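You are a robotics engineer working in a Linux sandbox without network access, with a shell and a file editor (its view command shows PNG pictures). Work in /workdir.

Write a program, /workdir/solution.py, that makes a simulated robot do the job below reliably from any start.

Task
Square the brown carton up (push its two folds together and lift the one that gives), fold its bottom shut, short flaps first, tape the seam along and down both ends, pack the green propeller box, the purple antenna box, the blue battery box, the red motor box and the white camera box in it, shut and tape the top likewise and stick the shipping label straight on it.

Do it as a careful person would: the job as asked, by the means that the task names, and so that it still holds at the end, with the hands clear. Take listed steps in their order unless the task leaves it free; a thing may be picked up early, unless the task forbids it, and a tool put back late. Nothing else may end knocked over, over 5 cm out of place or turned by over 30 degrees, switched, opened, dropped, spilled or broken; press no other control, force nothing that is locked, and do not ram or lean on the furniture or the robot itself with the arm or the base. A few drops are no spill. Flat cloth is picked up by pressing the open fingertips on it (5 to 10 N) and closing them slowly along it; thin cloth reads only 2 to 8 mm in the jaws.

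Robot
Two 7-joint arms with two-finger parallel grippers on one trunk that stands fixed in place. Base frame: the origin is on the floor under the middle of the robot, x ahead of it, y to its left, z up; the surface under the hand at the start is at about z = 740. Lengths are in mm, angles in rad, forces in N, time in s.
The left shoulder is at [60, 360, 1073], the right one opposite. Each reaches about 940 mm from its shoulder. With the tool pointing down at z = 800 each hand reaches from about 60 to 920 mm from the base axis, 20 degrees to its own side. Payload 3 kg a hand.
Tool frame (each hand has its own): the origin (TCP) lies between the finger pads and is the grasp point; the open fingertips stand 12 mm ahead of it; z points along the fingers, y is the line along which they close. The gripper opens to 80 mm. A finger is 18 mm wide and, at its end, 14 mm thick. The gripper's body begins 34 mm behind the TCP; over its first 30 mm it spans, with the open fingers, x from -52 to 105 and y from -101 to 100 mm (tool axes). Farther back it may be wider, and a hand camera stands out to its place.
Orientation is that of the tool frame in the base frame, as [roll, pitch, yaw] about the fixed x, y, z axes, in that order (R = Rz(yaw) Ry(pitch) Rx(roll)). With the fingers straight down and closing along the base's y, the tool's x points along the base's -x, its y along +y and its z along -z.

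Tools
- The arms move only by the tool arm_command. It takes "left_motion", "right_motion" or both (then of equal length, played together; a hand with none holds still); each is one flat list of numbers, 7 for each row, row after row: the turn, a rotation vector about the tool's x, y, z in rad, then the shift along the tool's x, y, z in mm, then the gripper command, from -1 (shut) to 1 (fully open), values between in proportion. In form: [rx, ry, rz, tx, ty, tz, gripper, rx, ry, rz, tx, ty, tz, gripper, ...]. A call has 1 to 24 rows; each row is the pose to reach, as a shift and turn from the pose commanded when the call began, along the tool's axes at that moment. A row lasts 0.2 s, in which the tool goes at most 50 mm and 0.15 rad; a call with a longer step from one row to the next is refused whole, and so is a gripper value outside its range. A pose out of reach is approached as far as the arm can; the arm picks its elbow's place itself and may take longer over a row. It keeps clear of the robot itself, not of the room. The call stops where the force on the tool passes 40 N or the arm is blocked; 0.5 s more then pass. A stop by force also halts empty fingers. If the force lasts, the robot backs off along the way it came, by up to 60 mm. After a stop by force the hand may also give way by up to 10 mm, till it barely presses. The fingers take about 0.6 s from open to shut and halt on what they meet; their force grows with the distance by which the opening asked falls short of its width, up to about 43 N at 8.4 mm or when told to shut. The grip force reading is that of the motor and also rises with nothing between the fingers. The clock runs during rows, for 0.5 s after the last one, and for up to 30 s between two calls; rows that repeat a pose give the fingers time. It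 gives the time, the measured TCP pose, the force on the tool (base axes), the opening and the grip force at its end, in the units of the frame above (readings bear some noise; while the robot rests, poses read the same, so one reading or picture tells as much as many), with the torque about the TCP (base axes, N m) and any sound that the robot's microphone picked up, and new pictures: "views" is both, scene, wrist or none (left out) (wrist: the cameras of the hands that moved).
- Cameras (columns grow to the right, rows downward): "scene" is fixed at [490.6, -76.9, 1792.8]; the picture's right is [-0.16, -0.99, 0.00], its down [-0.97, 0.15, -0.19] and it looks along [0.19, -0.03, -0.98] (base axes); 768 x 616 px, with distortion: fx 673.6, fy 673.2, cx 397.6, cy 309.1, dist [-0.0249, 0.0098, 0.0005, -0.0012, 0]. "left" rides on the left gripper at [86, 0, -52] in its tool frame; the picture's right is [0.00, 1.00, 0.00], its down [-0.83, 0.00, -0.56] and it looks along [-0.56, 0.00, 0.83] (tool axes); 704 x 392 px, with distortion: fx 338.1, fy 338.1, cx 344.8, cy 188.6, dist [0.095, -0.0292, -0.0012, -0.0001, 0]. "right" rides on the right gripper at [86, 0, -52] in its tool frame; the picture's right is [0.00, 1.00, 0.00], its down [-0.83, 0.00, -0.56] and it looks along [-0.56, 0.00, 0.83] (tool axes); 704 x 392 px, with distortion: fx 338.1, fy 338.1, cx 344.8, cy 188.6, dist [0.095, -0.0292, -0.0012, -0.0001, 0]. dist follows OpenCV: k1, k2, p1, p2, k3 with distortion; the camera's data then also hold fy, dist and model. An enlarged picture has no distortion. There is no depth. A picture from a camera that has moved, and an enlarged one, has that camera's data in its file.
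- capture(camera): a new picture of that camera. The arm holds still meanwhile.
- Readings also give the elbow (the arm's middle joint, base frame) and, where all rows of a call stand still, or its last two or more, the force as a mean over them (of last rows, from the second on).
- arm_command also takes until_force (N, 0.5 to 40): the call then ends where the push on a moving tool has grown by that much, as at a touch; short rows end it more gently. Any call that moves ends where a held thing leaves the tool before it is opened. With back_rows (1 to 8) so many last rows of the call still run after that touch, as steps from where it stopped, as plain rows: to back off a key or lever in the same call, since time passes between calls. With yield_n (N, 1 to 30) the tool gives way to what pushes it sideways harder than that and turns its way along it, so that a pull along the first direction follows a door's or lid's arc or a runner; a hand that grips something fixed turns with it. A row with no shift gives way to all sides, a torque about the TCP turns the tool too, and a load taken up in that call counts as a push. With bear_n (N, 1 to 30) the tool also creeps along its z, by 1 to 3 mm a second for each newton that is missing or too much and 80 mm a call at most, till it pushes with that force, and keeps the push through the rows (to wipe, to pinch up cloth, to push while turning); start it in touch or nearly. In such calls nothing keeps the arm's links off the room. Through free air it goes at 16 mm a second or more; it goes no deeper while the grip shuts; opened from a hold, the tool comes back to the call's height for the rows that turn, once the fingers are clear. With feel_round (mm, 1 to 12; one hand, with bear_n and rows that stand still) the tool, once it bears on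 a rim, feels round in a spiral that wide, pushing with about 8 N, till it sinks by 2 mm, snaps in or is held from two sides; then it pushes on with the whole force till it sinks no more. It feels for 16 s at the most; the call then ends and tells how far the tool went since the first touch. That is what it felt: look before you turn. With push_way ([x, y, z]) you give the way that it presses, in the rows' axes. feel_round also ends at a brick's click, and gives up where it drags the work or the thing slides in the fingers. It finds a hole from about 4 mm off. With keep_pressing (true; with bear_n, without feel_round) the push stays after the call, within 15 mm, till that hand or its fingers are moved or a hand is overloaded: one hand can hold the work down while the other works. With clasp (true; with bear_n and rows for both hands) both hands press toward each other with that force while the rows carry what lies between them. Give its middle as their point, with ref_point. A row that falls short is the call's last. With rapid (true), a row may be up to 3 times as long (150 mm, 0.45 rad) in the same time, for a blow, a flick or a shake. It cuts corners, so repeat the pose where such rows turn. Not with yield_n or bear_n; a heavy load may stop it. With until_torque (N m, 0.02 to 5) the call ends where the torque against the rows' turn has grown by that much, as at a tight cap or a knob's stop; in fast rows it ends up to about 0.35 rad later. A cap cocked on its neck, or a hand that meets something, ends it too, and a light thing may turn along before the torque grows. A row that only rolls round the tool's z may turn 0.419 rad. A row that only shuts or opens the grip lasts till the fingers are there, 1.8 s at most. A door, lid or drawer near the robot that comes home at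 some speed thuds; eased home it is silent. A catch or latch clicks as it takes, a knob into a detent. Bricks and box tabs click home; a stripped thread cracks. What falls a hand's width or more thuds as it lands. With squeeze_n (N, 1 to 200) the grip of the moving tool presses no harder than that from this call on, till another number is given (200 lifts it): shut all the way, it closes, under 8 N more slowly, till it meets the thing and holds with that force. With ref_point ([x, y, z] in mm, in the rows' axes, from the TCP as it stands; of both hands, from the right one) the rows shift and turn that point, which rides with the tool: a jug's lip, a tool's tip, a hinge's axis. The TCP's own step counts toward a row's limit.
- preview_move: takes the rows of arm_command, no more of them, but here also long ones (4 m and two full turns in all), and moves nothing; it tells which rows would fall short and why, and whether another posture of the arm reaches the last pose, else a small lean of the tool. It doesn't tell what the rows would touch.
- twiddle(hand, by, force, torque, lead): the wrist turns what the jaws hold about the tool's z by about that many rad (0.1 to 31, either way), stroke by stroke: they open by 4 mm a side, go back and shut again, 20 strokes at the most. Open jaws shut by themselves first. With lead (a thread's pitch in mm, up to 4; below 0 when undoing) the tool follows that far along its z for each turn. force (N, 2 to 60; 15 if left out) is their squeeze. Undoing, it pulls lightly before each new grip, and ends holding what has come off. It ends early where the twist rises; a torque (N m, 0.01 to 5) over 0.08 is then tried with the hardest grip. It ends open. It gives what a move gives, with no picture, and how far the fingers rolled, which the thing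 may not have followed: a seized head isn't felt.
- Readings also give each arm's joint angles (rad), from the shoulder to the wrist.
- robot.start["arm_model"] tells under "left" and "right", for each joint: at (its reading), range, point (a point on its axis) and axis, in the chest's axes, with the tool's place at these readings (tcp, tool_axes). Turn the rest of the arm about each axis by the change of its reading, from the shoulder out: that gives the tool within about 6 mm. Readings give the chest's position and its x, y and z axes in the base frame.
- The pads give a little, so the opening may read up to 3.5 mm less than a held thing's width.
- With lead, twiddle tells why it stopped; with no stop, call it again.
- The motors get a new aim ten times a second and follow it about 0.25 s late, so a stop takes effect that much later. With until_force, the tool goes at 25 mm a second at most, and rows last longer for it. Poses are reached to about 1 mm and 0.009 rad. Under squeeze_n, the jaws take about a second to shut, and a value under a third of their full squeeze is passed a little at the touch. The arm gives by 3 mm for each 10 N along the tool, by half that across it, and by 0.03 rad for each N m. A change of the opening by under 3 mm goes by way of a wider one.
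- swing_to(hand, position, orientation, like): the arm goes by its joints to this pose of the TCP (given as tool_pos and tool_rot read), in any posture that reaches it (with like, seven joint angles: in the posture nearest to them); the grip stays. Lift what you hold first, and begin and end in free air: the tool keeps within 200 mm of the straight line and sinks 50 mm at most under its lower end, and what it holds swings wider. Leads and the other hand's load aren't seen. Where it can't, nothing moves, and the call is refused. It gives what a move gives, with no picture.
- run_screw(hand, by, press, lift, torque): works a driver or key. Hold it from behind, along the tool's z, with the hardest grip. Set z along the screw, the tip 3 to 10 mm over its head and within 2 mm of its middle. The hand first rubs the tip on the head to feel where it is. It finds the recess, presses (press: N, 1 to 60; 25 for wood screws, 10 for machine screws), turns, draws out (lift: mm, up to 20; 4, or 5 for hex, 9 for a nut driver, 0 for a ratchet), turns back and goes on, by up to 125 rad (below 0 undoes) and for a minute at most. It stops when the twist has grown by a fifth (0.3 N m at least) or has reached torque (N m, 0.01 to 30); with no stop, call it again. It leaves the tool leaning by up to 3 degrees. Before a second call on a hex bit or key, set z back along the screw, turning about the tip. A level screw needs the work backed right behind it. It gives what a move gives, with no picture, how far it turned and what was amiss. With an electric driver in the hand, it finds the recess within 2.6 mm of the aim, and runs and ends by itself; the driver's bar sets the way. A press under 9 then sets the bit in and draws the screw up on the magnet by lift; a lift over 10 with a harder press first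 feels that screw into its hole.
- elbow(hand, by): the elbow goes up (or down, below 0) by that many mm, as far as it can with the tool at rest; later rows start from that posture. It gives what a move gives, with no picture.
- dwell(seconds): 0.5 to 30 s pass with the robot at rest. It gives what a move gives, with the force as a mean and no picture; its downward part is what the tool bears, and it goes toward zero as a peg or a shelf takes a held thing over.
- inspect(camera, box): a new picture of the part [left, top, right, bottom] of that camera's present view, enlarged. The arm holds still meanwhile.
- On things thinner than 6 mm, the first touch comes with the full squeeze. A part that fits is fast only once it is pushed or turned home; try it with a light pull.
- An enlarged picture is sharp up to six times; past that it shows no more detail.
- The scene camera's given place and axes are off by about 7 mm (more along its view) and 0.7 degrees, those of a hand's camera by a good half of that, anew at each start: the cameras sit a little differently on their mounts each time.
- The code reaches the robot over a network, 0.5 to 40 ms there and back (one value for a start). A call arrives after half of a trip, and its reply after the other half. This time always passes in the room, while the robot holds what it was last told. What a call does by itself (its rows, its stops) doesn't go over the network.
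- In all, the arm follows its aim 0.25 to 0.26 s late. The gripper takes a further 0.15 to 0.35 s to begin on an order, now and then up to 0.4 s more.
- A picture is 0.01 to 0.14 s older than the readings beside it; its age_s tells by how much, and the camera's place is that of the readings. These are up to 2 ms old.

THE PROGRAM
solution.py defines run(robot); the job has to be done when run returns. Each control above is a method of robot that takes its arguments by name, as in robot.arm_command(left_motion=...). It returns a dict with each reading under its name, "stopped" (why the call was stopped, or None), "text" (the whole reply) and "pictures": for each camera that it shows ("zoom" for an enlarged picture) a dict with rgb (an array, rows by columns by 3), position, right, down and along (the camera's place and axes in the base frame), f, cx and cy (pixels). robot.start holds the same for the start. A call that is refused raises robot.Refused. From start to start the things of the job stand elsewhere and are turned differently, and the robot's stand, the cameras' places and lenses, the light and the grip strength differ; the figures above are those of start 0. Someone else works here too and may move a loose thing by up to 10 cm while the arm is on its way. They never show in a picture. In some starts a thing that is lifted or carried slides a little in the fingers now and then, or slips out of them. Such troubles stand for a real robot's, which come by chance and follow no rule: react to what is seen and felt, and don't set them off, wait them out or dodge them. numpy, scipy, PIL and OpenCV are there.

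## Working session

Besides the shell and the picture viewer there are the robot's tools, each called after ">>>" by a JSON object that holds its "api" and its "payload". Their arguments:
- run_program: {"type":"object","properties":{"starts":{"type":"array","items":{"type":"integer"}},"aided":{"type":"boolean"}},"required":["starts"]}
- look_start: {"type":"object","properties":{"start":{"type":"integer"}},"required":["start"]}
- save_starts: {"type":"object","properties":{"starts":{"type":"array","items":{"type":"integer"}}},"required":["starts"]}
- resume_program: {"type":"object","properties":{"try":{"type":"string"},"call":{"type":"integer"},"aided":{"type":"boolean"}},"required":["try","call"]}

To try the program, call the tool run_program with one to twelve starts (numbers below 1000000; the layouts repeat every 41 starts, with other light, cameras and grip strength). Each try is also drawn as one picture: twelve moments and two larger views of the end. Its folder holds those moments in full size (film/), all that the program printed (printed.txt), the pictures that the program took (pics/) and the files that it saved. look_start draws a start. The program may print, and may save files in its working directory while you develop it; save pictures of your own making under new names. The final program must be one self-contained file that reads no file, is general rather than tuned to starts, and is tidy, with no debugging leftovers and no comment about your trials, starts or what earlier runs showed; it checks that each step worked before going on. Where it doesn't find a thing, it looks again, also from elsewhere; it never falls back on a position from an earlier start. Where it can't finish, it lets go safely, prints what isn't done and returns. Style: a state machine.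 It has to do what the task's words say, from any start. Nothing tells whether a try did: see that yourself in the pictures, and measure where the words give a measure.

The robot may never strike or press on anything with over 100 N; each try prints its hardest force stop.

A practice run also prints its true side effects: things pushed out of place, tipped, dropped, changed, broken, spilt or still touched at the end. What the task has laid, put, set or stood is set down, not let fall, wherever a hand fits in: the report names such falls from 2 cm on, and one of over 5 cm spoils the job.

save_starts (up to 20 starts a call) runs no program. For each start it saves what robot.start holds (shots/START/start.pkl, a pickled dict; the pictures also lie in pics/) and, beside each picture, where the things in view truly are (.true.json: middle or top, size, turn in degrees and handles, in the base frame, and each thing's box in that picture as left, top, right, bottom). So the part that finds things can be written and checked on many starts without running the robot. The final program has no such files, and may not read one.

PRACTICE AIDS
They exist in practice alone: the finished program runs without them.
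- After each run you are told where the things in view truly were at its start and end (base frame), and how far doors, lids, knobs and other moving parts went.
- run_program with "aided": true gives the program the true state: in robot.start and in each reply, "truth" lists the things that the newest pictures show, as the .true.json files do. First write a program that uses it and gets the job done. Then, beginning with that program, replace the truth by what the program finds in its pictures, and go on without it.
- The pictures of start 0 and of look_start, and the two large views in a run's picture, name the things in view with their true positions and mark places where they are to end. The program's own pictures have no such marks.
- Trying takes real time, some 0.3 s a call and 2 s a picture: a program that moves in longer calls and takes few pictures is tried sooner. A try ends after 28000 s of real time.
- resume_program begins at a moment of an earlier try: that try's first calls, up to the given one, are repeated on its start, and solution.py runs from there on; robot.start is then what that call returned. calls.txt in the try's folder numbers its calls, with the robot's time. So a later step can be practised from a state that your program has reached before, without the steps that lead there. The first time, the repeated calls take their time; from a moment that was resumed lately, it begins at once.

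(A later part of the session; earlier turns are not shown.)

```bash
cd /workdir; wc -l src/*; cat src/70_job.py
```

```text
   142 src/10_geometry.py
   145 src/20_shapes.py
   524 src/30_vision.py
   376 src/40_paths.py
   180 src/50_arms.py
   338 src/60_planning.py
   732 src/70_job.py
  2437 total

# ---------------------------------------------------------------- the job

SURVEY = [{hand: Pose(np.array([540, y, HIGH + 20]), rot(X, 8 * SIDE[hand]) @ downward(-90 * SIDE[hand]), 80)
           for hand, y in zip(HANDS, ys)} for ys in ((400, -630), (130, -330))]
FACE = {'inverted': 'bottom', 'upright': 'top'}
STEPS = ['square the carton', 'shut the bottom', 'tape the bottom', *(f'pack the {name} box' for name in BOXES),
         'shut the top', 'tape the top', 'stick the label']
# Where to go on after trouble, if not with the same state, and how often a state may run for one step of the job.
RESUME = {'slide': 'clear', 'square': 'assess', 'stand': 'assess', 'flip': 'assess', 'take_gun': 'fetch_gun',
          'tape': 'fetch_gun', 'put_gun': 'fetch_gun', 'give_way': 'fetch_gun', 'stick': 'rub'}
PATIENCE = {'clear': 20, 'pack': 12, 'fetch_gun': 14, 'take_gun': 8, 'slide': 6, 'turn': 8, 'fold_longs': 10}


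def sure(fit):
    return fit is not None and fit.edges > .4 and fit.colour > .3 and fit.seen > .35


class Job:
    """The state machine: each state is a method that gives the name of the next one."""

    def __init__(self, robot):
        self.robot, self.arms, self.table = robot, Arms(robot), Table()
        self.eyes = Eyes(robot, self.arms)
        self.carton = None
        self.squaring_place = self.route = None
        self.taped = False          # whether a strip is on that has not been checked yet
        self.loads = {}             # per hand, the pose at which it can set down what it holds
        self.clasping = False
        self.look_alike = {}        # per box, the area of its colour that the carton shows without it
        self.todo = list(STEPS)
        self.visits = Counter()

    def run(self, state='survey'):
        while state:
            self.visits[state, self.todo[0]] += 1
            if self.tried(state) > PATIENCE.get(state, 4):
                break
            try:
                state = getattr(self, state)()
            except (Trouble, self.robot.Refused) as trouble:
                print(f'{state}: {trouble}')
                self.let_go()
                state = None if self.loads else RESUME.get(state, state)
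        self.let_go()
        print('Not done: ' + ', '.join(self.todo) if self.todo else 'The job is done.')

    def tried(self, state):
        """How often a state has run for the present step of the job."""
        return self.visits[state, self.todo[0]]

    def finished(self, step):
        if step in self.todo:
            self.todo.remove(step)

    # ------------------------------------------------------------ looking

    def travel(self, **poses):
        self.arms.travel(poses, HIGH if self.carton.attitude == 'inverted' else LOW_WAY)

    def pictures_from(self, **poses):
        self.travel(**poses)
        return [self.eyes.look(hand) for hand in poses]

    def watch_pose(self, hand, side_on=None):
        """From the hand's side at the carton, with the wrist turned as it is unless told otherwise."""
        if side_on is None:
            side_on = self.arms.pose(hand).axes[:, 0] @ (SIDE[hand] * Y - Z) < -.5
        axes = sideways(hand, 70) if side_on else downward(-90 * SIDE[hand], -16)
        middle = {'flat': TABLE, 'lying': TABLE + 80, 'inverted': TABLE + 150, 'upright': TABLE + 90}
        return drawn_in(hand, gaze(self.carton.place(z=middle[self.carton.attitude]), axes, 400))

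    def fit_carton(self, views, carton, radius):
        """The carton as these views show it near a guess, and the evidence for it."""
        if carton.attitude == 'flat':
            fit = (find_large(flat_shape(), views, carton.place, radius, np.arange(-180, 180, 6)) if radius
                   else find_near(flat_shape(), views, carton.place))
            return carton._replace(place=fit.place), fit.edges - .1
        fit, flaps, skew = find_carton(views, *carton, radius)
        return Carton(carton.attitude, fit.place, flaps, skew), fit.edges

    def glance(self, views):
        """Correct the carton's place by views taken in the midst of the work, if they show it well. Gives that place."""
        carton, evidence = self.fit_carton(views, self.carton, 0)
        if evidence > .28:
            self.carton = self.carton._replace(place=carton.place)
        return self.carton.place

    def locate_carton(self, views=None, others=()):
        """Find the carton, which may also be in one of some other states. Looks from elsewhere if need be.

        An open carton shows most edges of a shut one too, so the shut one has to match clearly better.
        """
        for attempt in range(3):
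            if attempt or not views:
                views = self.pictures_from(**{hand: self.watch_pose(hand, (None, False, True)[attempt]) for hand in HANDS})
            for radius in (0, 130):
                carton, evidence = max((self.fit_carton(views, guess, radius) for guess in (self.carton, *others)),
                                       key=lambda found: found[1] - .1 * (found[0].flaps == SHUT))
                if evidence > .3:
                    self.carton = carton
                    return views
        raise Trouble('the carton is not to be seen')

    def recognise(self, name, views):
        """Note where these views show a loose thing. Tells whether they do."""
        table, screens = self.table, self.carton.blocks() if self.carton.attitude != 'flat' else ()
        last = table.places.get(name)
        fits = {table.lies.get(name): last and find_near(table.shape(name), views, last, screens)}
        if name == 'gun' and not (sure(fits[table.lies[name]]) and fits[table.lies[name]].colour > .55):
            fits = {lie: find_gun(views, lie, screens) for lie in GUN_LIES}
            fits = {lie: fit for lie, fit in fits.items() if fit and fit.seen > .6}
        elif name == 'feeder' and not sure(fits[None]):
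            fits = {None: find_feeder(views)}
        elif name in BOXES and not sure(fits[table.lies[name]]):
            length, width, height = BOXES[name]
            for size in ((length, width, height), (length, height, width)):
                if not any(map(sure, fits.values())):
                    fits[size] = find_box(views, name, size, screens)
        lies = [lie for lie in fits if sure(fits[lie])]
        if lies:
            table.lies[name] = max(lies, key=lambda lie: merit(fits[lie]))
            table.places[name] = fits[table.lies[name]].place
        return bool(lies)

    def look_for(self, name, hand):
        """Look for a thing from where the hand is, then from farther off and from other sides. Tells whether it is seen."""
        point = self.table.places[name](z=TABLE) if name in self.table.places else np.array([620, 100, TABLE])
        poses = [drawn_in(hand, gaze(point, downward(azimuth * SIDE[hand]), 460)) for azimuth in (0, -90)]
        return self.recognise(name, [self.eyes.look(hand)]) or any(
            self.recognise(name, self.pictures_from(**{hand: pose})) for pose in poses + [both[hand] for both in SURVEY])

    def find(self, name, hand):
        if not self.look_for(name, hand):
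            raise Trouble(f'the {name} thing is not to be seen')

    def reach_for(self, name, hand, pose, offset):
        """Bring a hand near its pose at a thing and look again. Gives the corrected pose, or None if the thing has moved."""
        before, lie, near = self.table.places[name], self.table.lies.get(name), pose.shifted(offset)
        self.travel(**{hand: near})
        self.find(name, hand)
        now = self.table.places[name]
        if not now.near(before, 10, 8) or self.table.lies.get(name) != lie:
            return None
        if np.linalg.norm(self.arms.pose(hand).point - near.point) > 25:
            self.travel(**{hand: near})
        return pose.carried(before, now)

    # ------------------------------------------------------------ handling

    def rest(self, hand):
        if np.linalg.norm(self.arms.pose(hand).point - REST[hand].point) > 20:
            self.travel(**{hand: REST[hand]})

    def close_in(self, hand, pose):
        self.arms.go(hand, pose.back(35))
        self.arms.go(hand, pose.back(25))
        if self.arms.go(hand, pose, until_force=8, step=5, loaded=True):
            raise Trouble('something is in the way of the fingers')

    def take_hold(self, hand, width, squeeze):
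        if abs(self.arms.grip(hand, 0, squeeze_n=squeeze) + 1.5 - width) > 5:
            raise Trouble(f'the fingers shut to {self.arms.opening(hand):.0f} mm instead of {width} mm')

    def pick_up(self, hand, pose, width, squeeze):
        self.close_in(hand, pose)
        self.take_hold(hand, width, squeeze)
        self.loads[hand] = pose

    def release(self, hand):
        self.arms.grip(hand, self.loads.pop(hand).opening)
        self.arms.go(hand, self.arms.pose(hand).back(40).opened(None))

    def set_down(self, hand, from_afar=True):
        held = self.loads[hand].opened(None)
        if from_afar:
            self.travel(**{hand: held.shifted(35 * Z)})
        self.arms.go(hand, held.shifted(22 * Z))
        self.arms.touch(hand, held.shifted(-8 * Z), 4)
        self.release(hand)

    def press_and_slide(self, hand, path, force, step):
        """Set the fingertips on a thing and take it along."""
        self.arms.go(hand, path[0].shifted(12 * Z))
        if not self.arms.touch(hand, path[0].shifted(-10 * Z), 3):
            raise Trouble('the fingers found nothing to press on')
        sunk = (self.arms.pose(hand).point - path[0].point) * Z
        self.arms.bear(hand, [pose.shifted(sunk) for pose in path[:1] * 4 + path[1:]], -Z, force, step=step, turn=4)
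        self.arms.go(hand, self.arms.pose(hand).shifted(30 * Z).opened(None))

    def make(self, move):
        """Lift or drag a thing to another place, and look where it has come to lie."""
        name, hand = move.name, move.hand
        self.rest('right' if hand == 'left' else 'left')
        start = self.reach_for(name, hand, move.start, -(130 if name == 'gun' else 70) * move.start.axes[:, 2])
        if start is None:
            return
        if move.way == 'dragged':
            self.press_and_slide(hand, [start, move.end], 10 if name == 'gun' else 4, 5)
        else:
            self.pick_up(hand, start, start.opening - 24, 200 if name == 'gun' else 25)
        if move.way == 'slid':
            here = self.table.places[name]
            goal = move.place._replace(yaw=here.yaw + wrap(move.place.yaw - here.yaw))
            self.arms.go(hand, *(start.carried(here, here.toward(goal, share)).opened(None)
                                 for share in np.linspace(0, 1, 12)), step=15, turn=5, loaded=True)
            self.release(hand)
        elif move.way != 'dragged':
            self.arms.go(hand, start.shifted(50 * Z).opened(None), step=20, loaded=True)
            self.loads[hand] = move.end
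            if move.way == 'low':
                self.arms.go(hand, move.end.shifted(40 * Z).opened(None), step=30)
            self.set_down(hand, from_afar=move.way == 'high')
        self.table.places[name] = move.place
        self.arms.go(hand, drawn_in(hand, move.end.back(90).opened(80)))
        self.find(name, hand)

    def lead(self, hand, goal):
        """Take the carton to a place by the long flap at the hand's side, which is first bent upright."""
        arms, s, (attitude, here, flaps, skew) = self.arms, SIDE[hand], self.carton
        hinge = rot(Z, -skew) @ [0, s * HALF_SHORT, MIDDLE[attitude] + LONG_HINGE]
        arc = [Pose(hinge + rot(X, s * angle) @ Z * 63, DOWN, 50) for angle in np.linspace(flaps[2 + (s > 0)], 0, 4)]
        self.travel(**{**REST, hand: arc[0].within(here).back(60)})
        self.close_in(hand, arc[0].within(here))
        arms.go(hand, *(pose.within(here) for pose in arc[1:]), step=8, loaded=True)
        self.take_hold(hand, CARD, 200)
        held = arc[-1].opened(0)
        arms.go(hand, *(held.shifted(6 * Z).within(here.toward(goal, share)) for share in np.linspace(0, 1, 19)),
                held.within(goal), loaded=True)
        arms.grip(hand, 40)
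        self.carton = self.carton._replace(place=goal)
        self.locate_carton()

    def carry(self, pose_of, half, start, end, lift):
        """Clasp the carton between both hands and set it down anew; start and end are (place, height, twist)."""
        def both(stages, **options):
            self.arms.move({hand: [pose_of(hand, half + gap, z + up, twist).within(place)
                                   for (place, z, twist), gap, up in stages] for hand in HANDS}, **options)

        def on_the_way(share):
            """The wrists turn best while the hands are square to the trunk."""
            place = start[0].toward(end[0], share)
            return (place._replace(yaw=place.yaw * max(0, 1 - 2 * np.sin(np.pi * share))), lift,
                    start[2] + (end[2] - start[2]) * share)

        self.travel(**{hand: pose_of(hand, half + 60, start[1] + 110, start[2]).within(start[0]) for hand in HANDS})
        both([(start, 45, 40), (start, 30, 0)])
        both([(start, 18, 0)])
        both([(start, -4.5, 0)] * 3, step=6, loaded=True)
        if (self.arms.force('left') - self.arms.force('right')) @ start[0].axes[:, 1] < 4:
            raise Trouble('the hands do not hold the carton')
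        self.clasping = True
        both([(on_the_way(share), -4.5, 0) for share in np.linspace(0, 1, 13)] + [(end, -4.5, 8)], step=25, loaded=True)
        both([(end, -4.5, 0)], step=4, loaded=True)
        self.clasping = False
        both([(end, 20, 0), (end, 50, 30)], step=20, loaded=True)
        both([(end, 75, 70), ((end[0]._replace(yaw=0), *end[1:]), 130, 200)])

    def let_go(self):
        """Set down whatever is held, and take both hands clear. An empty hand makes room first."""
        arms = self.arms

        def unclasp():
            arms.move({hand: [arms.aim[hand].shifted(-130 * Z)] for hand in HANDS}, until_force=5, step=5, loaded=True)

        def withdraw(hand):
            if hand not in self.loads and arms.opening(hand) < 10:
                arms.grip(hand, 14)
            arms.go(hand, drawn_in(hand, arms.pose(hand).back(25).shifted(10 * Z).opened(None)))

        def leave(hand):
            if hand in self.loads:
                from_afar = np.linalg.norm(arms.pose(hand).point - self.loads[hand].point) > 80
                if from_afar:
                    arms.rise([hand], HIGH + 60 if self.carton.attitude == 'inverted' else HIGH)
                self.set_down(hand, from_afar)
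            if np.linalg.norm(arms.pose(hand).point - REST[hand].point) > 20:
                arms.travel({hand: REST[hand]})

        self.loads = {hand: pose for hand, pose in self.loads.items() if arms.opening(hand) > 8}
        hands = sorted(HANDS[::-1], key=lambda hand: hand in self.loads)
< truncated lines 291-475 >
...titude, *stage).within(place)
                          for stage in ((70, 45), (45, 45), (20, 45), (0, 45, 15), (0, 130, 60))), loaded=True)
        self.carton = self.carton._replace(flaps=(90, 90, 90, 50))
        place = self.glance(self.pictures_from(left=self.watch_pose('left', True)))
        self.travel(left=catching_pose(attitude, 0, 110, 70).within(place))
        arms.go('left', catching_pose(attitude, 0, 10, 50).within(place))
        arms.go('left', catching_pose(attitude, 0, 10).within(place))
        arms.go('left', *(catching_pose(attitude, angle).within(place) for angle in range(0, 91, 10)), step=8, loaded=True)
        arms.go('right', *(long_flap_pose('right', attitude, *stage).within(place)
                           for stage in ((70, 45), (45, 45), (20, 45), (0, 45, 15), (0, 130, 90))), loaded=True)
        arms.go('left', straddle_pose(attitude).within(place), step=3, turn=3, loaded=True)
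        if not 4 < arms.force('left')[2] < 30:
            raise Trouble('the left hand does not hold the flaps down')
        self.carton = self.carton._replace(flaps=SHUT)
        self.finished(f'shut the {FACE[attitude]}')
        return 'take_gun'

    def take_gun(self):
        table = self.table
        if table.lies['gun'] != READY or table.room_between_arms(self.carton.place, table.places['gun']) < ARM_ROOM - 15:
            raise Trouble('the gun cannot be taken as it lies')
        grasp = self.reach_for('gun', 'right', gun_grasp().within(table.places['gun']), np.array([0, -60, 120]))
        if grasp is None:
            return 'take_gun'
        way = table.choose_gun_way(grasp, self.carton)
        self.pick_up('right', grasp, 22, 200)
        self.arms.go('right', *way, step=30, loaded=True)
        return 'tape'

    def tape(self):
        """Roll the tape up the far end, along the seam and down the near end, and cut it."""
        arms, (attitude, place, _, _) = self.arms, self.carton
        lengthwise = place.axes[:, 0]

        def roller(x, up, lean, y=0.0):
            return gun_pose(x, top_of(attitude) + up, lean, y).within(place)

        def roll(stages, way, force, give, depth):
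            """Go through some stages, as deep along a way as gives a force or as the grip bears. Gives that depth."""
            for stage in stages:
                opening = arms.opening('right')
                for _ in range(8):
                    arms.go('right', *[roller(*stage).shifted(way * depth)] * 3, step=8, turn=3.5, loaded=True)
                    push = (weight - arms.force('right')) @ way
                    if arms.opening('right') > 27:
                        raise Trouble('the gun is caught')
                    if arms.opening('right') > opening + .55:
                        break
                    depth += np.clip((force - push) * give, -2.5, 2.5)
                    if push > min(force - 1, 4.6):
                        break
                else:
                    raise Trouble('the roller does not meet the carton')
            return depth

        arms.go('right', *(pose.within(place) for pose in gun_approach(attitude)), step=30)
        arms.go('right', *[roller(FAR_WALL + 10, -WALL_TAPE, FAR_LEAN)] * 4)
        weight = arms.force('right')
        slip = 3 - roll([(FAR_WALL, -WALL_TAPE, FAR_LEAN)], -lengthwise, 3.3, 1, 1)
        roll([(FAR_WALL, up, FAR_LEAN) for up in (-WALL_TAPE, -30, -11)], -lengthwise, 6, 1.2, 5.5 - slip)
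        arms.go('right', *(roller(x + slip, up, lean) for x, up, lean in (
            (FAR_WALL - 3, 0, FAR_LEAN), (FAR_WALL, 12, FAR_LEAN), (112, 24, -7), (99, 24, 0))), step=6, loaded=True)
        if not arms.touch('right', roller(99 + slip, 0, 0), 5):
            raise Trouble('the roller does not meet the carton')
        top = (roller(0, ROLLER_RADIUS, 0).point - arms.pose('right').point)[2] + 1
        before_left_hand = place.local(arms.pose('left').point)[0] + 100
        top = roll([(x, ROLLER_RADIUS, 0) for x in np.linspace(99 + slip, before_left_hand, 4)], -Z, 9, .4, top)

        held = arms.pose('left').opened(None)
        arms.go('left', held.shifted(30 * Z), held.shifted(place.axes @ [-20, 120, 60]),
                *(steady_pose(attitude, *stage).within(place) for stage in ((50, 60), (20,))))
        arms.go('left', steady_pose(attitude, 10).within(place))
        arms.go('left', steady_pose(attitude, -9).within(place), step=5, loaded=True)

        for x, lean, force in ((-25, -14, 8), (-50, -28, 7), (-76, -40, 6), (-102, -50, 6)):
            top = roll([(x + slip, ROLLER_RADIUS, lean)], -Z, force, .5, top)
        arms.go('right', *(roller(x + slip, ROLLER_RADIUS - top - down, lean)
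                           for x, down, lean in ((-108, 0, -50), (-117, -1, -52), (-131, 0, -60), (-131, 19, NEAR_LEAN))), step=5, loaded=True)
        wall = roll([(-FAR_WALL, up, NEAR_LEAN) for up in (-11, -29, -WALL_TAPE)], lengthwise, 5.6, .6, slip - 1)
        for depth in (-4, 6):
            arms.go('right', roller(wall + depth - FAR_WALL, -WALL_TAPE, CUTTING_LEAN), turn=3, loaded=True, until_force=8)
            if 'snap' in arms.reply['text']:
                break
        arms.go('right', roller(-FAR_WALL - 30, -WALL_TAPE, CUTTING_LEAN), step=6, loaded=True)
        return 'put_gun'

    def gun_goal(self):
        """Where the gun belongs by now."""
        return self.table.gun_home if self.taped and self.carton.attitude == 'upright' else self.table.gun_stand

    def put_gun(self):
        table, (attitude, place, _, _) = self.table, self.carton
        self.taped = True
        grasp = self.loads['right'] = self.loads['right'].carried(table.places['gun'], self.gun_goal())
        table.places['gun'] = self.gun_goal()
        aside = gun_pose(-FAR_WALL - 25, top_of(attitude) - WALL_TAPE, -20, -135).within(place)
        self.arms.go('right', aside, *table.choose_gun_way(grasp, self.carton)[::-1], step=30)
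        self.set_down('right', from_afar=False)
        self.arms.go('left', *(steady_pose(attitude, *stage).within(place) for stage in ((20,), (100, 100))), loaded=True)
        return 'check_tape'

    def fetch_gun(self):
        """See where the gun lies, and bring it to where it belongs."""
        table = self.table
        if self.taped and self.tried('fetch_gun') >= PATIENCE['fetch_gun']:
            print('The gun is not back in its place.')
            return 'check_tape'
        views = self.locate_carton(others=[] if self.taped else [self.carton._replace(flaps=AJAR)])
        self.rest('left')
        self.recognise('gun', views)
        seen = self.look_for('gun', 'right')
        if seen and table.gun_lies_at(self.gun_goal()):
            return 'check_tape' if self.taped else 'fold_longs'
        carton = self.carton.blocks()
        may_give_way = self.carton.can_be_led('left') and self.carton.place.near(table.spot, 30, 9) and self.tried('give_way') < 3
        move = seen and not (may_give_way and table.cramps_gun(carton)) and table.gun_move(self.gun_goal(), carton)
        if move:
            self.make(move)
        elif not may_give_way:
            raise Trouble('found no way to get at the gun' if seen else 'the gun is not to be seen')
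        return 'fetch_gun' if move else 'give_way'

    def give_way(self):
        """Take the carton away from the fallen gun."""
        self.lead('left', self.table.choose_refuge(self.carton))
        return 'fetch_gun'

    def check_tape(self):
        attitude, place = self.carton[:2]
        top = top_of(attitude)
        views = self.pictures_from(**{hand: gaze(place(70 * SIDE[hand], 0, top - 20),
                                                 downward(place.yaw - 90 * SIDE[hand] - 45, -25), 290) for hand in HANDS})
        self.locate_carton(views)
        covers = []
        for hand, view in zip(HANDS, views):
            seam = np.array([(x * SIDE[hand], 0, top) for x in range(0, 96, 5)], float)
            end = np.array([(108.6 * SIDE[hand], 0, top - down) for down in range(15, 46, 3)], float)
            covers += [tape_cover(view, self.carton.place, points) for points in (seam, end)]
        self.taped = False
        if min(covers) < .5 and self.tried('put_gun') < 2:
            return 'fold_longs'
        if min(covers) < .5:
            print(f'The tape on the {FACE[attitude]} may have a gap.')
        self.finished(f'tape the {FACE[attitude]}')
        return 'flip' if attitude == 'inverted' else 'peel'

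    def flip(self):
        """Turn the carton over, its taped bottom down."""
        self.carry(flip_pose, HALF_SHORT + CARD / 2, (self.carton.place, MIDDLE['inverted'] - FLIP_OFFSET, -180),
                   (self.table.spot, MIDDLE['upright'] + FLIP_OFFSET, 0), TABLE + 185)
        self.carton = Carton('upright', self.table.spot)
        return 'assess'

    def spread(self):
        place = self.carton.place
        self.travel(**{hand: spreading_path(hand)[0].within(place) for hand in HANDS})
        self.arms.both(lambda hand: spreading_path(hand)[1:2], place)
        self.arms.both(lambda hand: spreading_path(hand)[2:3], place)
        self.arms.both(lambda hand: spreading_path(hand)[3:], place, step=15, loaded=True)
        self.carton = self.carton._replace(flaps=SPREAD)
        self.locate_carton()
        return 'pack' if max(self.carton.flaps[2:]) < -55 or self.tried('spread') > 2 else 'spread'

    def pack(self):
        """See what is in the carton, and put the next box in."""
        arms, table = self.arms, self.table
        above = gaze(self.carton.place(z=TABLE + 20), downward(self.carton.place.yaw, 22), 330)
        views = self.pictures_from(left=above, right=self.watch_pose('right', True))
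        self.locate_carton(views)
        self.carton = self.carton._replace(flaps=SPREAD)
        for name in table.loose_boxes():
            area = area_inside(views[0], name, self.carton.place)
            if area - self.look_alike.setdefault(name, area) < .35 * np.prod(BOXES[name][:2]):
                break
            self.finished(f'pack the {name} box')
            del table.places[name]
        else:
            return 'fold_shorts'
        grasp = table.packing_grasp(name, table.places[name], self.carton.place)
        if not grasp:
            self.make(table.rearrangement([name], functools.partial(table.packing_grasp, carton=self.carton.place),
                                          self.carton.blocks()))
            return 'pack'
        pose = self.reach_for(name, 'left', grasp, -70 * grasp.axes[:, 2])
        if pose is None:
            return 'pack'
        width = pose.opening - 24
        self.pick_up('left', pose, width, 25)
        arms.go('left', pose.shifted(60 * Z).opened(None), step=20, loaded=True)
        _, x, y = PACKING[name]
        inside = Pose(np.array([x, y, TABLE + 72]), downward(0 if x > 0 else -180))
        self.travel(left=inside.within(self.carton.place).raised(TABLE + 250))
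        inside = inside.within(self.glance([self.eyes.look(hand) for hand in HANDS]))
        arms.go('left', inside.shifted(110 * Z))
        arms.go('left', inside, until_force=4, step=5)
        if arms.pose('left').point[2] > inside.point[2] + 16:
            raise Trouble(f'the {name} box does not go down into the carton')
        if arms.opening('left') > width / 2:
            self.look_alike[name] = 0
        del self.loads['left']
        arms.grip('left', width + 5)
        arms.go('left', inside.shifted(170 * Z), step=25, loaded=True)
        return 'pack'

    def peel(self):
        """Pinch the label's free end and draw it off the feeder."""
        arms = self.arms
        self.rest('right')
        pose = label_pinch_pose().within(self.table.places['feeder'])
        pose = self.reach_for('feeder', 'left', pose, 50 * Z - 50 * pose.axes[:, 2])
        if pose is None:
            return 'peel'
        feeder = self.table.places['feeder']
        arms.go('left', pose.back(45))
        arms.go('left', pose.back(30))
        if arms.go('left', pose.shifted(2 * Z), step=5, loaded=True, until_force=8):
            raise Trouble('something is in the way of the fingers')
        arms.go('left', *(pose.shifted(up * Z).opened(opening) for up, opening in PINCH), squeeze_n=200, loaded=True)
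        arms.go('left', *(pose.shifted(feeder.axes @ [x, 0, up]).opened(0) for x, up in ((5, 35), (-5, 70), (-20, 120))),
                step=6, loaded=True)
        left_behind = feeder.all(circle(20, 0, LABEL_HEIGHT, 20))
        if self.eyes.look('left').colour_at('white', left_behind).mean() > .5:
            raise Trouble('the label is still on the feeder')
        return 'stick'

    def stick(self):
        """Lay the label on, far end first; the right hand holds it there while the left one lets go."""
        arms = self.arms
        self.travel(left=label_laying_pose(0, 150).within(self.carton.place), right=self.watch_pose('right', True))
        place = self.glance([self.eyes.look(hand) for hand in HANDS])
        arms.go('left', label_laying_pose(0, 95).within(place))
        arms.go('left', *(label_laying_pose(*stage).within(place)
                          for stage in ((0, 69), (-10, 58), (-19, 44), (-26, 30), (-30, 21), (-32, 15))), step=5)
        press = fingertip([42, 18, top_of('upright')], sideways('right', 51), 4, -9).within(place)
        arms.go('right', press.shifted(place.axes @ [0, -80, 60]), press.shifted(15 * Z))
        arms.go('right', press.shifted(8 * Z))
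        arms.go('right', press.shifted(-4 * Z), step=3, loaded=True)
        arms.go('left', *[label_laying_pose(-32, 17, 10).within(place)] * 4,
                label_laying_pose(-65, 20).within(place), step=3, loaded=True)
        leaving = label_laying_pose(-80, 120).within(place)
        arms.go('left', leaving, leaving.shifted([50, 200, 50]), loaded=True)
        arms.go('right', press.shifted(15 * Z), press.shifted(place.axes @ [0, -150, 100]), loaded=True)
        return 'rub'

    def rub(self):
        """Press the label on all along, and see that it lies straight."""
        top = top_of('upright')
        views = self.locate_carton()
        place = self.carton.place
        label = find_large(label_shape(top), views, place.moved(0, 38), 40, np.arange(-20, 21, 4))
        if label.colour < .3:
            self.arms.grip('left', 0)
            return 'stick'
        dabs = [fingertip([x, 0, top], DOWN, 20).within(label.place) for x in (38, 19, 0, -19, -38)]
        self.travel(left=dabs[0].shifted(40 * Z), right=self.watch_pose('right', True))
        for dab in dabs:
            self.arms.go('left', dab.shifted(10 * Z))
            self.arms.go('left', *[dab.shifted(-4 * Z)] * 3, dab.shifted(10 * Z), step=4, loaded=True)
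        views = self.locate_carton()
        label = find_near(label_shape(top), views, label.place)
        if sure(label) and abs(wrap(label.place.yaw - self.carton.place.yaw, 180)) < 6:
            self.finished('stick the label')
        return None


def run(robot):
    Job(robot).run()
```

```bash
cd /workdir; cat src/10_geometry.py src/20_shapes.py
```

```text
"""Erect a flat carton, tape its bottom, pack five boxes, tape its top and label it.

Lengths are in mm, angles in degrees and forces in N, in the robot's base frame.
The file has five parts: geometry, shapes of the things, vision, arms, and the job's state machine.
"""
import functools
import itertools
import math
from collections import Counter, namedtuple

import cv2
import numpy as np
from scipy.spatial.transform import Rotation

# ---------------------------------------------------------------- geometry

X, Y, Z = np.eye(3)
TABLE = 740.0
HANDS = ('left', 'right')
SIDE = {'left': 1, 'right': -1}


def unit(v):
    v = np.asarray(v, float)
    return v / np.linalg.norm(v, axis=-1, keepdims=True)


def rot(axis, degrees):
    """The matrix of a turn about a unit axis."""
    x, y, z = axis
    c, s = math.cos(math.radians(degrees)), math.sin(math.radians(degrees))
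    k = 1 - c
    return np.array([[c + x * x * k, x * y * k - z * s, x * z * k + y * s],
                     [x * y * k + z * s, c + y * y * k, y * z * k - x * s],
                     [x * z * k - y * s, y * z * k + x * s, c + z * z * k]])


def wrap(angle, period=360):
    return (angle + period / 2) % period - period / 2


def at_height(point, z):
    return np.array([point[0], point[1], z], float)


class Place(namedtuple('Place', 'x y yaw')):
    """A place and heading on the table. Calling it maps local x, y and the height z to the base frame."""

    @property
    def axes(self):
        cos, sin = math.cos(math.radians(self.yaw)), math.sin(math.radians(self.yaw))
        return np.array([[cos, -sin, 0], [sin, cos, 0], [0, 0, 1]])

    @property
    def xy(self):
        return np.array([self.x, self.y])

    def __call__(self, x=0.0, y=0.0, z=0.0):
        return self.all(np.array([x, y, z], float))

    def all(self, points):
        return points @ self.axes.T + [self.x, self.y, 0]

    def local(self, point):
        return (np.asarray(point) - self()) @ self.axes

    def moved(self, x=0.0, y=0.0, turn=0.0):
        return Place(*self(x, y)[:2], self.yaw + turn)

    def toward(self, other, share):
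        return Place(*(np.array(self) + (np.array(other) - self) * share))

    def gap(self, other):
        return float(np.linalg.norm(self.xy - other.xy))

    def near(self, other, gap, turn):
        return self.gap(other) < gap and abs(wrap(self.yaw - other.yaw)) < turn


class Block:
    """A cuboid, given by its centre, half sizes and axes."""

    def __init__(self, centre, half, axes=np.eye(3), colour=None):
        self.centre, self.half = np.asarray(centre, float), np.asarray(half, float)
        self.axes, self.colour = axes, colour

    @classmethod
    def spanning(cls, xs, ys, zs, colour=None):
        ends = np.sort(np.array([xs, ys, zs], float))
        return cls(ends.mean(1), (ends[:, 1] - ends[:, 0]) / 2, colour=colour)

    def carried(self, origin, axes):
        return Block(origin + axes @ self.centre, self.half, axes @ self.axes, self.colour)

    def grown(self, by):
        return Block(self.centre, np.maximum(self.half + by, 0.1), self.axes, self.colour)

    def corners(self):
        return self.centre + (CORNERS * self.half) @ self.axes.T

    def edges(self):
        return self.corners()[EDGES]

    def distance(self, points):
        """Signed distance of points from the surface."""
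        out = np.abs((points - self.centre) @ self.axes) - self.half
        return np.linalg.norm(np.maximum(out, 0), axis=-1) + np.minimum(out.max(-1), 0)

    def blocks_sight(self, eye, points, reach=1.0):
        """Whether the lines from the eye to the points pass through, within that share of their length."""
        start, way = (eye - self.centre) @ self.axes, (points - eye) @ self.axes
        way = np.where(np.abs(way) < 1e-9, 1e-9, way)
        a, b = (-self.half - start) / way, (self.half - start) / way
        enter, leave = np.minimum(a, b).max(-1), np.maximum(a, b).min(-1)
        return (enter < leave) & (enter < reach) & (leave > 0)


CORNERS = np.array(list(itertools.product((-1, 1), repeat=3)))
EDGES = np.array([(i, i | bit) for i in range(8) for bit in (1, 2, 4) if not i & bit])


def sample_lines(lines, spacing):
    """Points along line segments, as (segment number, share of its length)."""
    counts = np.round(np.linalg.norm(lines[:, 1] - lines[:, 0], axis=1) / spacing).astype(int)
    which = np.repeat(np.arange(len(lines)), counts)
    share = (np.arange(len(which)) - np.repeat(np.cumsum(counts) - counts, counts) + 0.5) / counts[which]
    return which, share


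def points_on(lines, which, share):
    return lines[which, 0] + (lines[which, 1] - lines[which, 0]) * share[:, None]


def outline(corners):
    corners = np.asarray(corners, float)
    return list(zip(corners, np.roll(corners, -1, 0)))


def circle(x, y, z, radius, count=20):
    turn = np.linspace(0, 2 * np.pi, count, endpoint=False)
    return np.column_stack([x + radius * np.cos(turn), y + radius * np.sin(turn), np.full(count, z)])


# ---------------------------------------------------------------- shapes of the things

CARD = 3.6                      # thickness of the card
HALF_LONG, HALF_SHORT = 106.8, 76.8     # from the carton's middle to the middle of a wall
FLAP = 75.0
LONG_HINGE, SHORT_HINGE = 50.5, 46.9    # from half the walls' height to the flaps' hinges
SHUT, AJAR = (90, 90, 90, 90), (90, 90, 50, 50)     # the angles of flaps that lie flat, and that have sprung back
MIDDLE = {'inverted': TABLE + 126.2, 'upright': TABLE + 52.2}    # half the walls' height
BOXES = {'green': (104, 36, 24), 'purple': (88, 28, 26), 'blue': (72, 38, 32),
         'red': (44, 44, 34), 'white': (40, 40, 32)}
LABEL_HEIGHT = TABLE + 75
# The tape gun in its own frame: the nose along +x, the side plate at -z.
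HANDLE = Block.spanning((-152, -25), (-28.6, -6.6), (-13, 13), 'red')
GUN_HULL = [HANDLE, Block.spanning((-50, 154), (-64, -15), (-29, 29)), Block.spanning((-18, 90), (-15, 62), (-29, 29))]
ROLL, ROLLER = np.array([36, 8, 0]), np.array([142, -51, 0])
ROLLER_RADIUS = 12.0
# The ways in which the gun can lie: the height of its origin, its slope and its roll. Then the roll of the hand that
# tips it toward the first of them, and the height at which that hand can let go.
Lie = namedtuple('Lie', 'height slope roll tip release')
READY = Lie(29, 0, 0, 0, 29)
GUN_LIES = [READY, Lie(27, 0, 180, 75, 100), Lie(49, 21, -90, 50, 70), Lie(87, -49.4, -90, 50, 70),
            Lie(46, 6.7, 90, -50, 66)]


class Shape:
    """What a thing looks like about its place: solid blocks, further edges and spots of known colour.

    The hull is the room that it takes, and the tops are points at which a finger can drag it.
    """

    def __init__(self, blocks=(), lines=(), spots=(), hull=None, spacing=8, tops=()):
        self.blocks, self.spots, self.spacing, self.tops = list(blocks), list(spots), spacing, tops
        self.lines = np.concatenate([b.edges() for b in blocks] + [np.reshape(lines, (-1, 2, 3))])
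        self.hull = self.blocks if hull is None else hull


def box_shape(colour, size):
    length, width, height = size
    return Shape([Block([0, 0, TABLE + height / 2], [length / 2, width / 2, height / 2], colour=colour)], spacing=4,
                 tops=[(x, 0, TABLE + height) for x in (0, 16 - length / 2, length / 2 - 16)])


def flat_shape():
    """The folded carton: the short panel lies on top at +y, the long one at -y."""
    low, high = TABLE + 7.5, TABLE + 12
    lines = [([-125.5, -180, high], [125.5, -180, high]), ([-122, 180, low], [122, 180, low])]
    for s in (-1, 1):
        lines += [([s * 125.5, -180, high], [s * 125.5, 28, high]), ([s * 122, 32, high - 2], [s * 122, 180, low])]
        lines += [([s * 52, y, high - 1], [s * 122, y, high - 1]) for y in (28, 28, 32, 32)]
    inside = [(x, y, high) for x in (-105, 0, 105) for y in (-160, -60, 80, 160)]
    return Shape(lines=lines, spots=[('brown', np.array(inside, float))],
                 hull=[Block.spanning((-126, 126), (-183, 183), (TABLE, high + 1))])


def carton_shape(attitude, flaps=(0, 0, 0, 0), skew=0.0):
    """The opened carton, its long walls along x when it stands and along y when it lies.

    The upper flaps at -x, +x, -y and +y, the first four blocks, are bent inward by the given angles.
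    """
    lean = rot(Z, -skew)
    sides = [(X * s * HALF_LONG, lean @ rot(Z, 90 - 90 * s), 73, SHORT_HINGE) for s in (-1, 1)]
    sides += [(lean @ Y * s * HALF_SHORT, rot(Z, 90 * s), 105, LONG_HINGE) for s in (-1, 1)]
    below = 0 if attitude == 'upright' else FLAP
    blocks = []
    for (centre, axes, half, hinge), angle in zip(sides, flaps):
        bent = rot(Y, -angle)
        blocks.append(Block(Z * hinge + bent @ Z * FLAP / 2, (CARD / 2, half, FLAP / 2), bent).carried(centre, axes))
    for centre, axes, half, hinge in sides:
        blocks.append(Block(centre - Z * below / 2, (CARD / 2, half + 2, hinge + below / 2), axes))
    if attitude == 'lying':
        middle = TABLE + CARD / 2 + HALF_SHORT * np.cos(np.radians(skew))
        return Shape([b.carried(Z * middle, np.column_stack([Y, Z, X])) for b in blocks], spacing=10)
    return Shape([b.carried(Z * MIDDLE[attitude], np.eye(3)) for b in blocks], spacing=10)


def gun_frame(lie):
    return (TABLE + lie.height) * Z, rot(Y, -lie.slope) @ rot(X, lie.roll)


def gun_shape(lie):
    """The tape gun as it shows from above."""
    origin, axes = gun_frame(lie)
    hub = origin + axes @ ROLL

    def upper(parts):
        """Those of some points or lines that lie above the roll's middle."""
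        parts = origin + np.array(parts) @ axes.T
        return parts[parts[..., 2].reshape(len(parts), -1).min(1) > hub[2]]

    plate = [(x, y, -28) for x, y in ((-36, 22), (66, 22), (144, -48), (138, -58), (100, -48), (-35, -31))]
    lines = outline(plate) + outline(circle(*ROLLER[:2], 25, ROLLER_RADIUS, 10))
    for radius in (37, 54):
        lines += outline(circle(*ROLL[:2], 25, radius)) + outline(circle(*ROLL[:2], -25, radius))[1:9]
    spots = [('orange', upper([*circle(*ROLL[:2], 25, 46, 12), *circle(*ROLL[:2], -25, 46, 12)[1:6]]))]
    spots += [('red', upper(circle(*ROLL[:2], 25, 27, 12)))] * (lie == READY)
    return Shape([HANDLE.carried(origin, axes)], upper(lines), spots, [b.carried(origin, axes) for b in GUN_HULL],
                 spacing=6, tops=[] if lie.slope else [hub + 28 * Z])


def feeder_shape():
    """The label on its feeder, the free end at -x."""
    body = Block.spanning((-18, 88), (-58, 58), (TABLE, LABEL_HEIGHT - 1.5))
    label = Block.spanning((-50, 50), (-31, 31), (LABEL_HEIGHT - 0.2, LABEL_HEIGHT), 'white')
    beside = [(x, y, LABEL_HEIGHT) for x, y in ((0, 45), (0, -45), (40, 45), (40, -45), (70, 35), (70, 0), (70, -35))]
    return Shape([body, label], spots=[('dark', np.array(beside))], spacing=6,
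                 hull=[Block.spanning((-27, 91), (-60, 60), (TABLE, LABEL_HEIGHT)), label])


def label_shape(z):
    return Shape([Block([0, 0, z], [50, 31, .1], colour='white')], spacing=5)


def board_shape():
    """The instruction board, its foot along y at x = 0."""
    axes = rot(Y, 28)
    face = Block(Z * TABLE + axes @ [1, 0, 148], (1, 210, 148), axes, 'white')
    return Shape([face], spacing=12, hull=[face.grown(2), Block.spanning((100, 193), (-210, 210), (TABLE, TABLE + 200))])


def shirts_shape():
    pile = Block.spanning((-122, 122), (-108, 108), (TABLE, TABLE + 62), 'orange')
    return Shape([pile], spacing=15, hull=[pile.grown(6)])


def pads_shape(opening):
    """Edges of the dark finger pads, in the tool's frame."""
    lines = []
    for s in (-1, 1):
        face, back = s * (opening / 2 + 2), s * (opening / 2 + 9.2)
        lines += [([9.2, back, 9.3], [9.2, back, -4.3]), ([9.2, back - s * .3, -4.3], [-9.2, back - s * .3, -4.3]),
                  ([9.2, face, 10], [9.2, back - s, 10]), ([-9.2, face, -4.3], [-9.2, back, -4.3])]
    return np.array(lines, float)


def finger_blocks(opening):
    """The fingers, a little enlarged, in the tool's frame."""
    blocks = []
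    for s in (-1, 1):
        face = opening / 2
        blocks += [Block.spanning((-11, 11), (s * (face - 2), s * (face + 16)), (-8, 13)),
                   Block.spanning((-12, 12), (s * (face + 4), s * (face + 22)), (-14, -2)),
                   Block.spanning((-12, 12), (s * (face + 6), s * (face + 29)), (-36, -9))]
    return blocks
```

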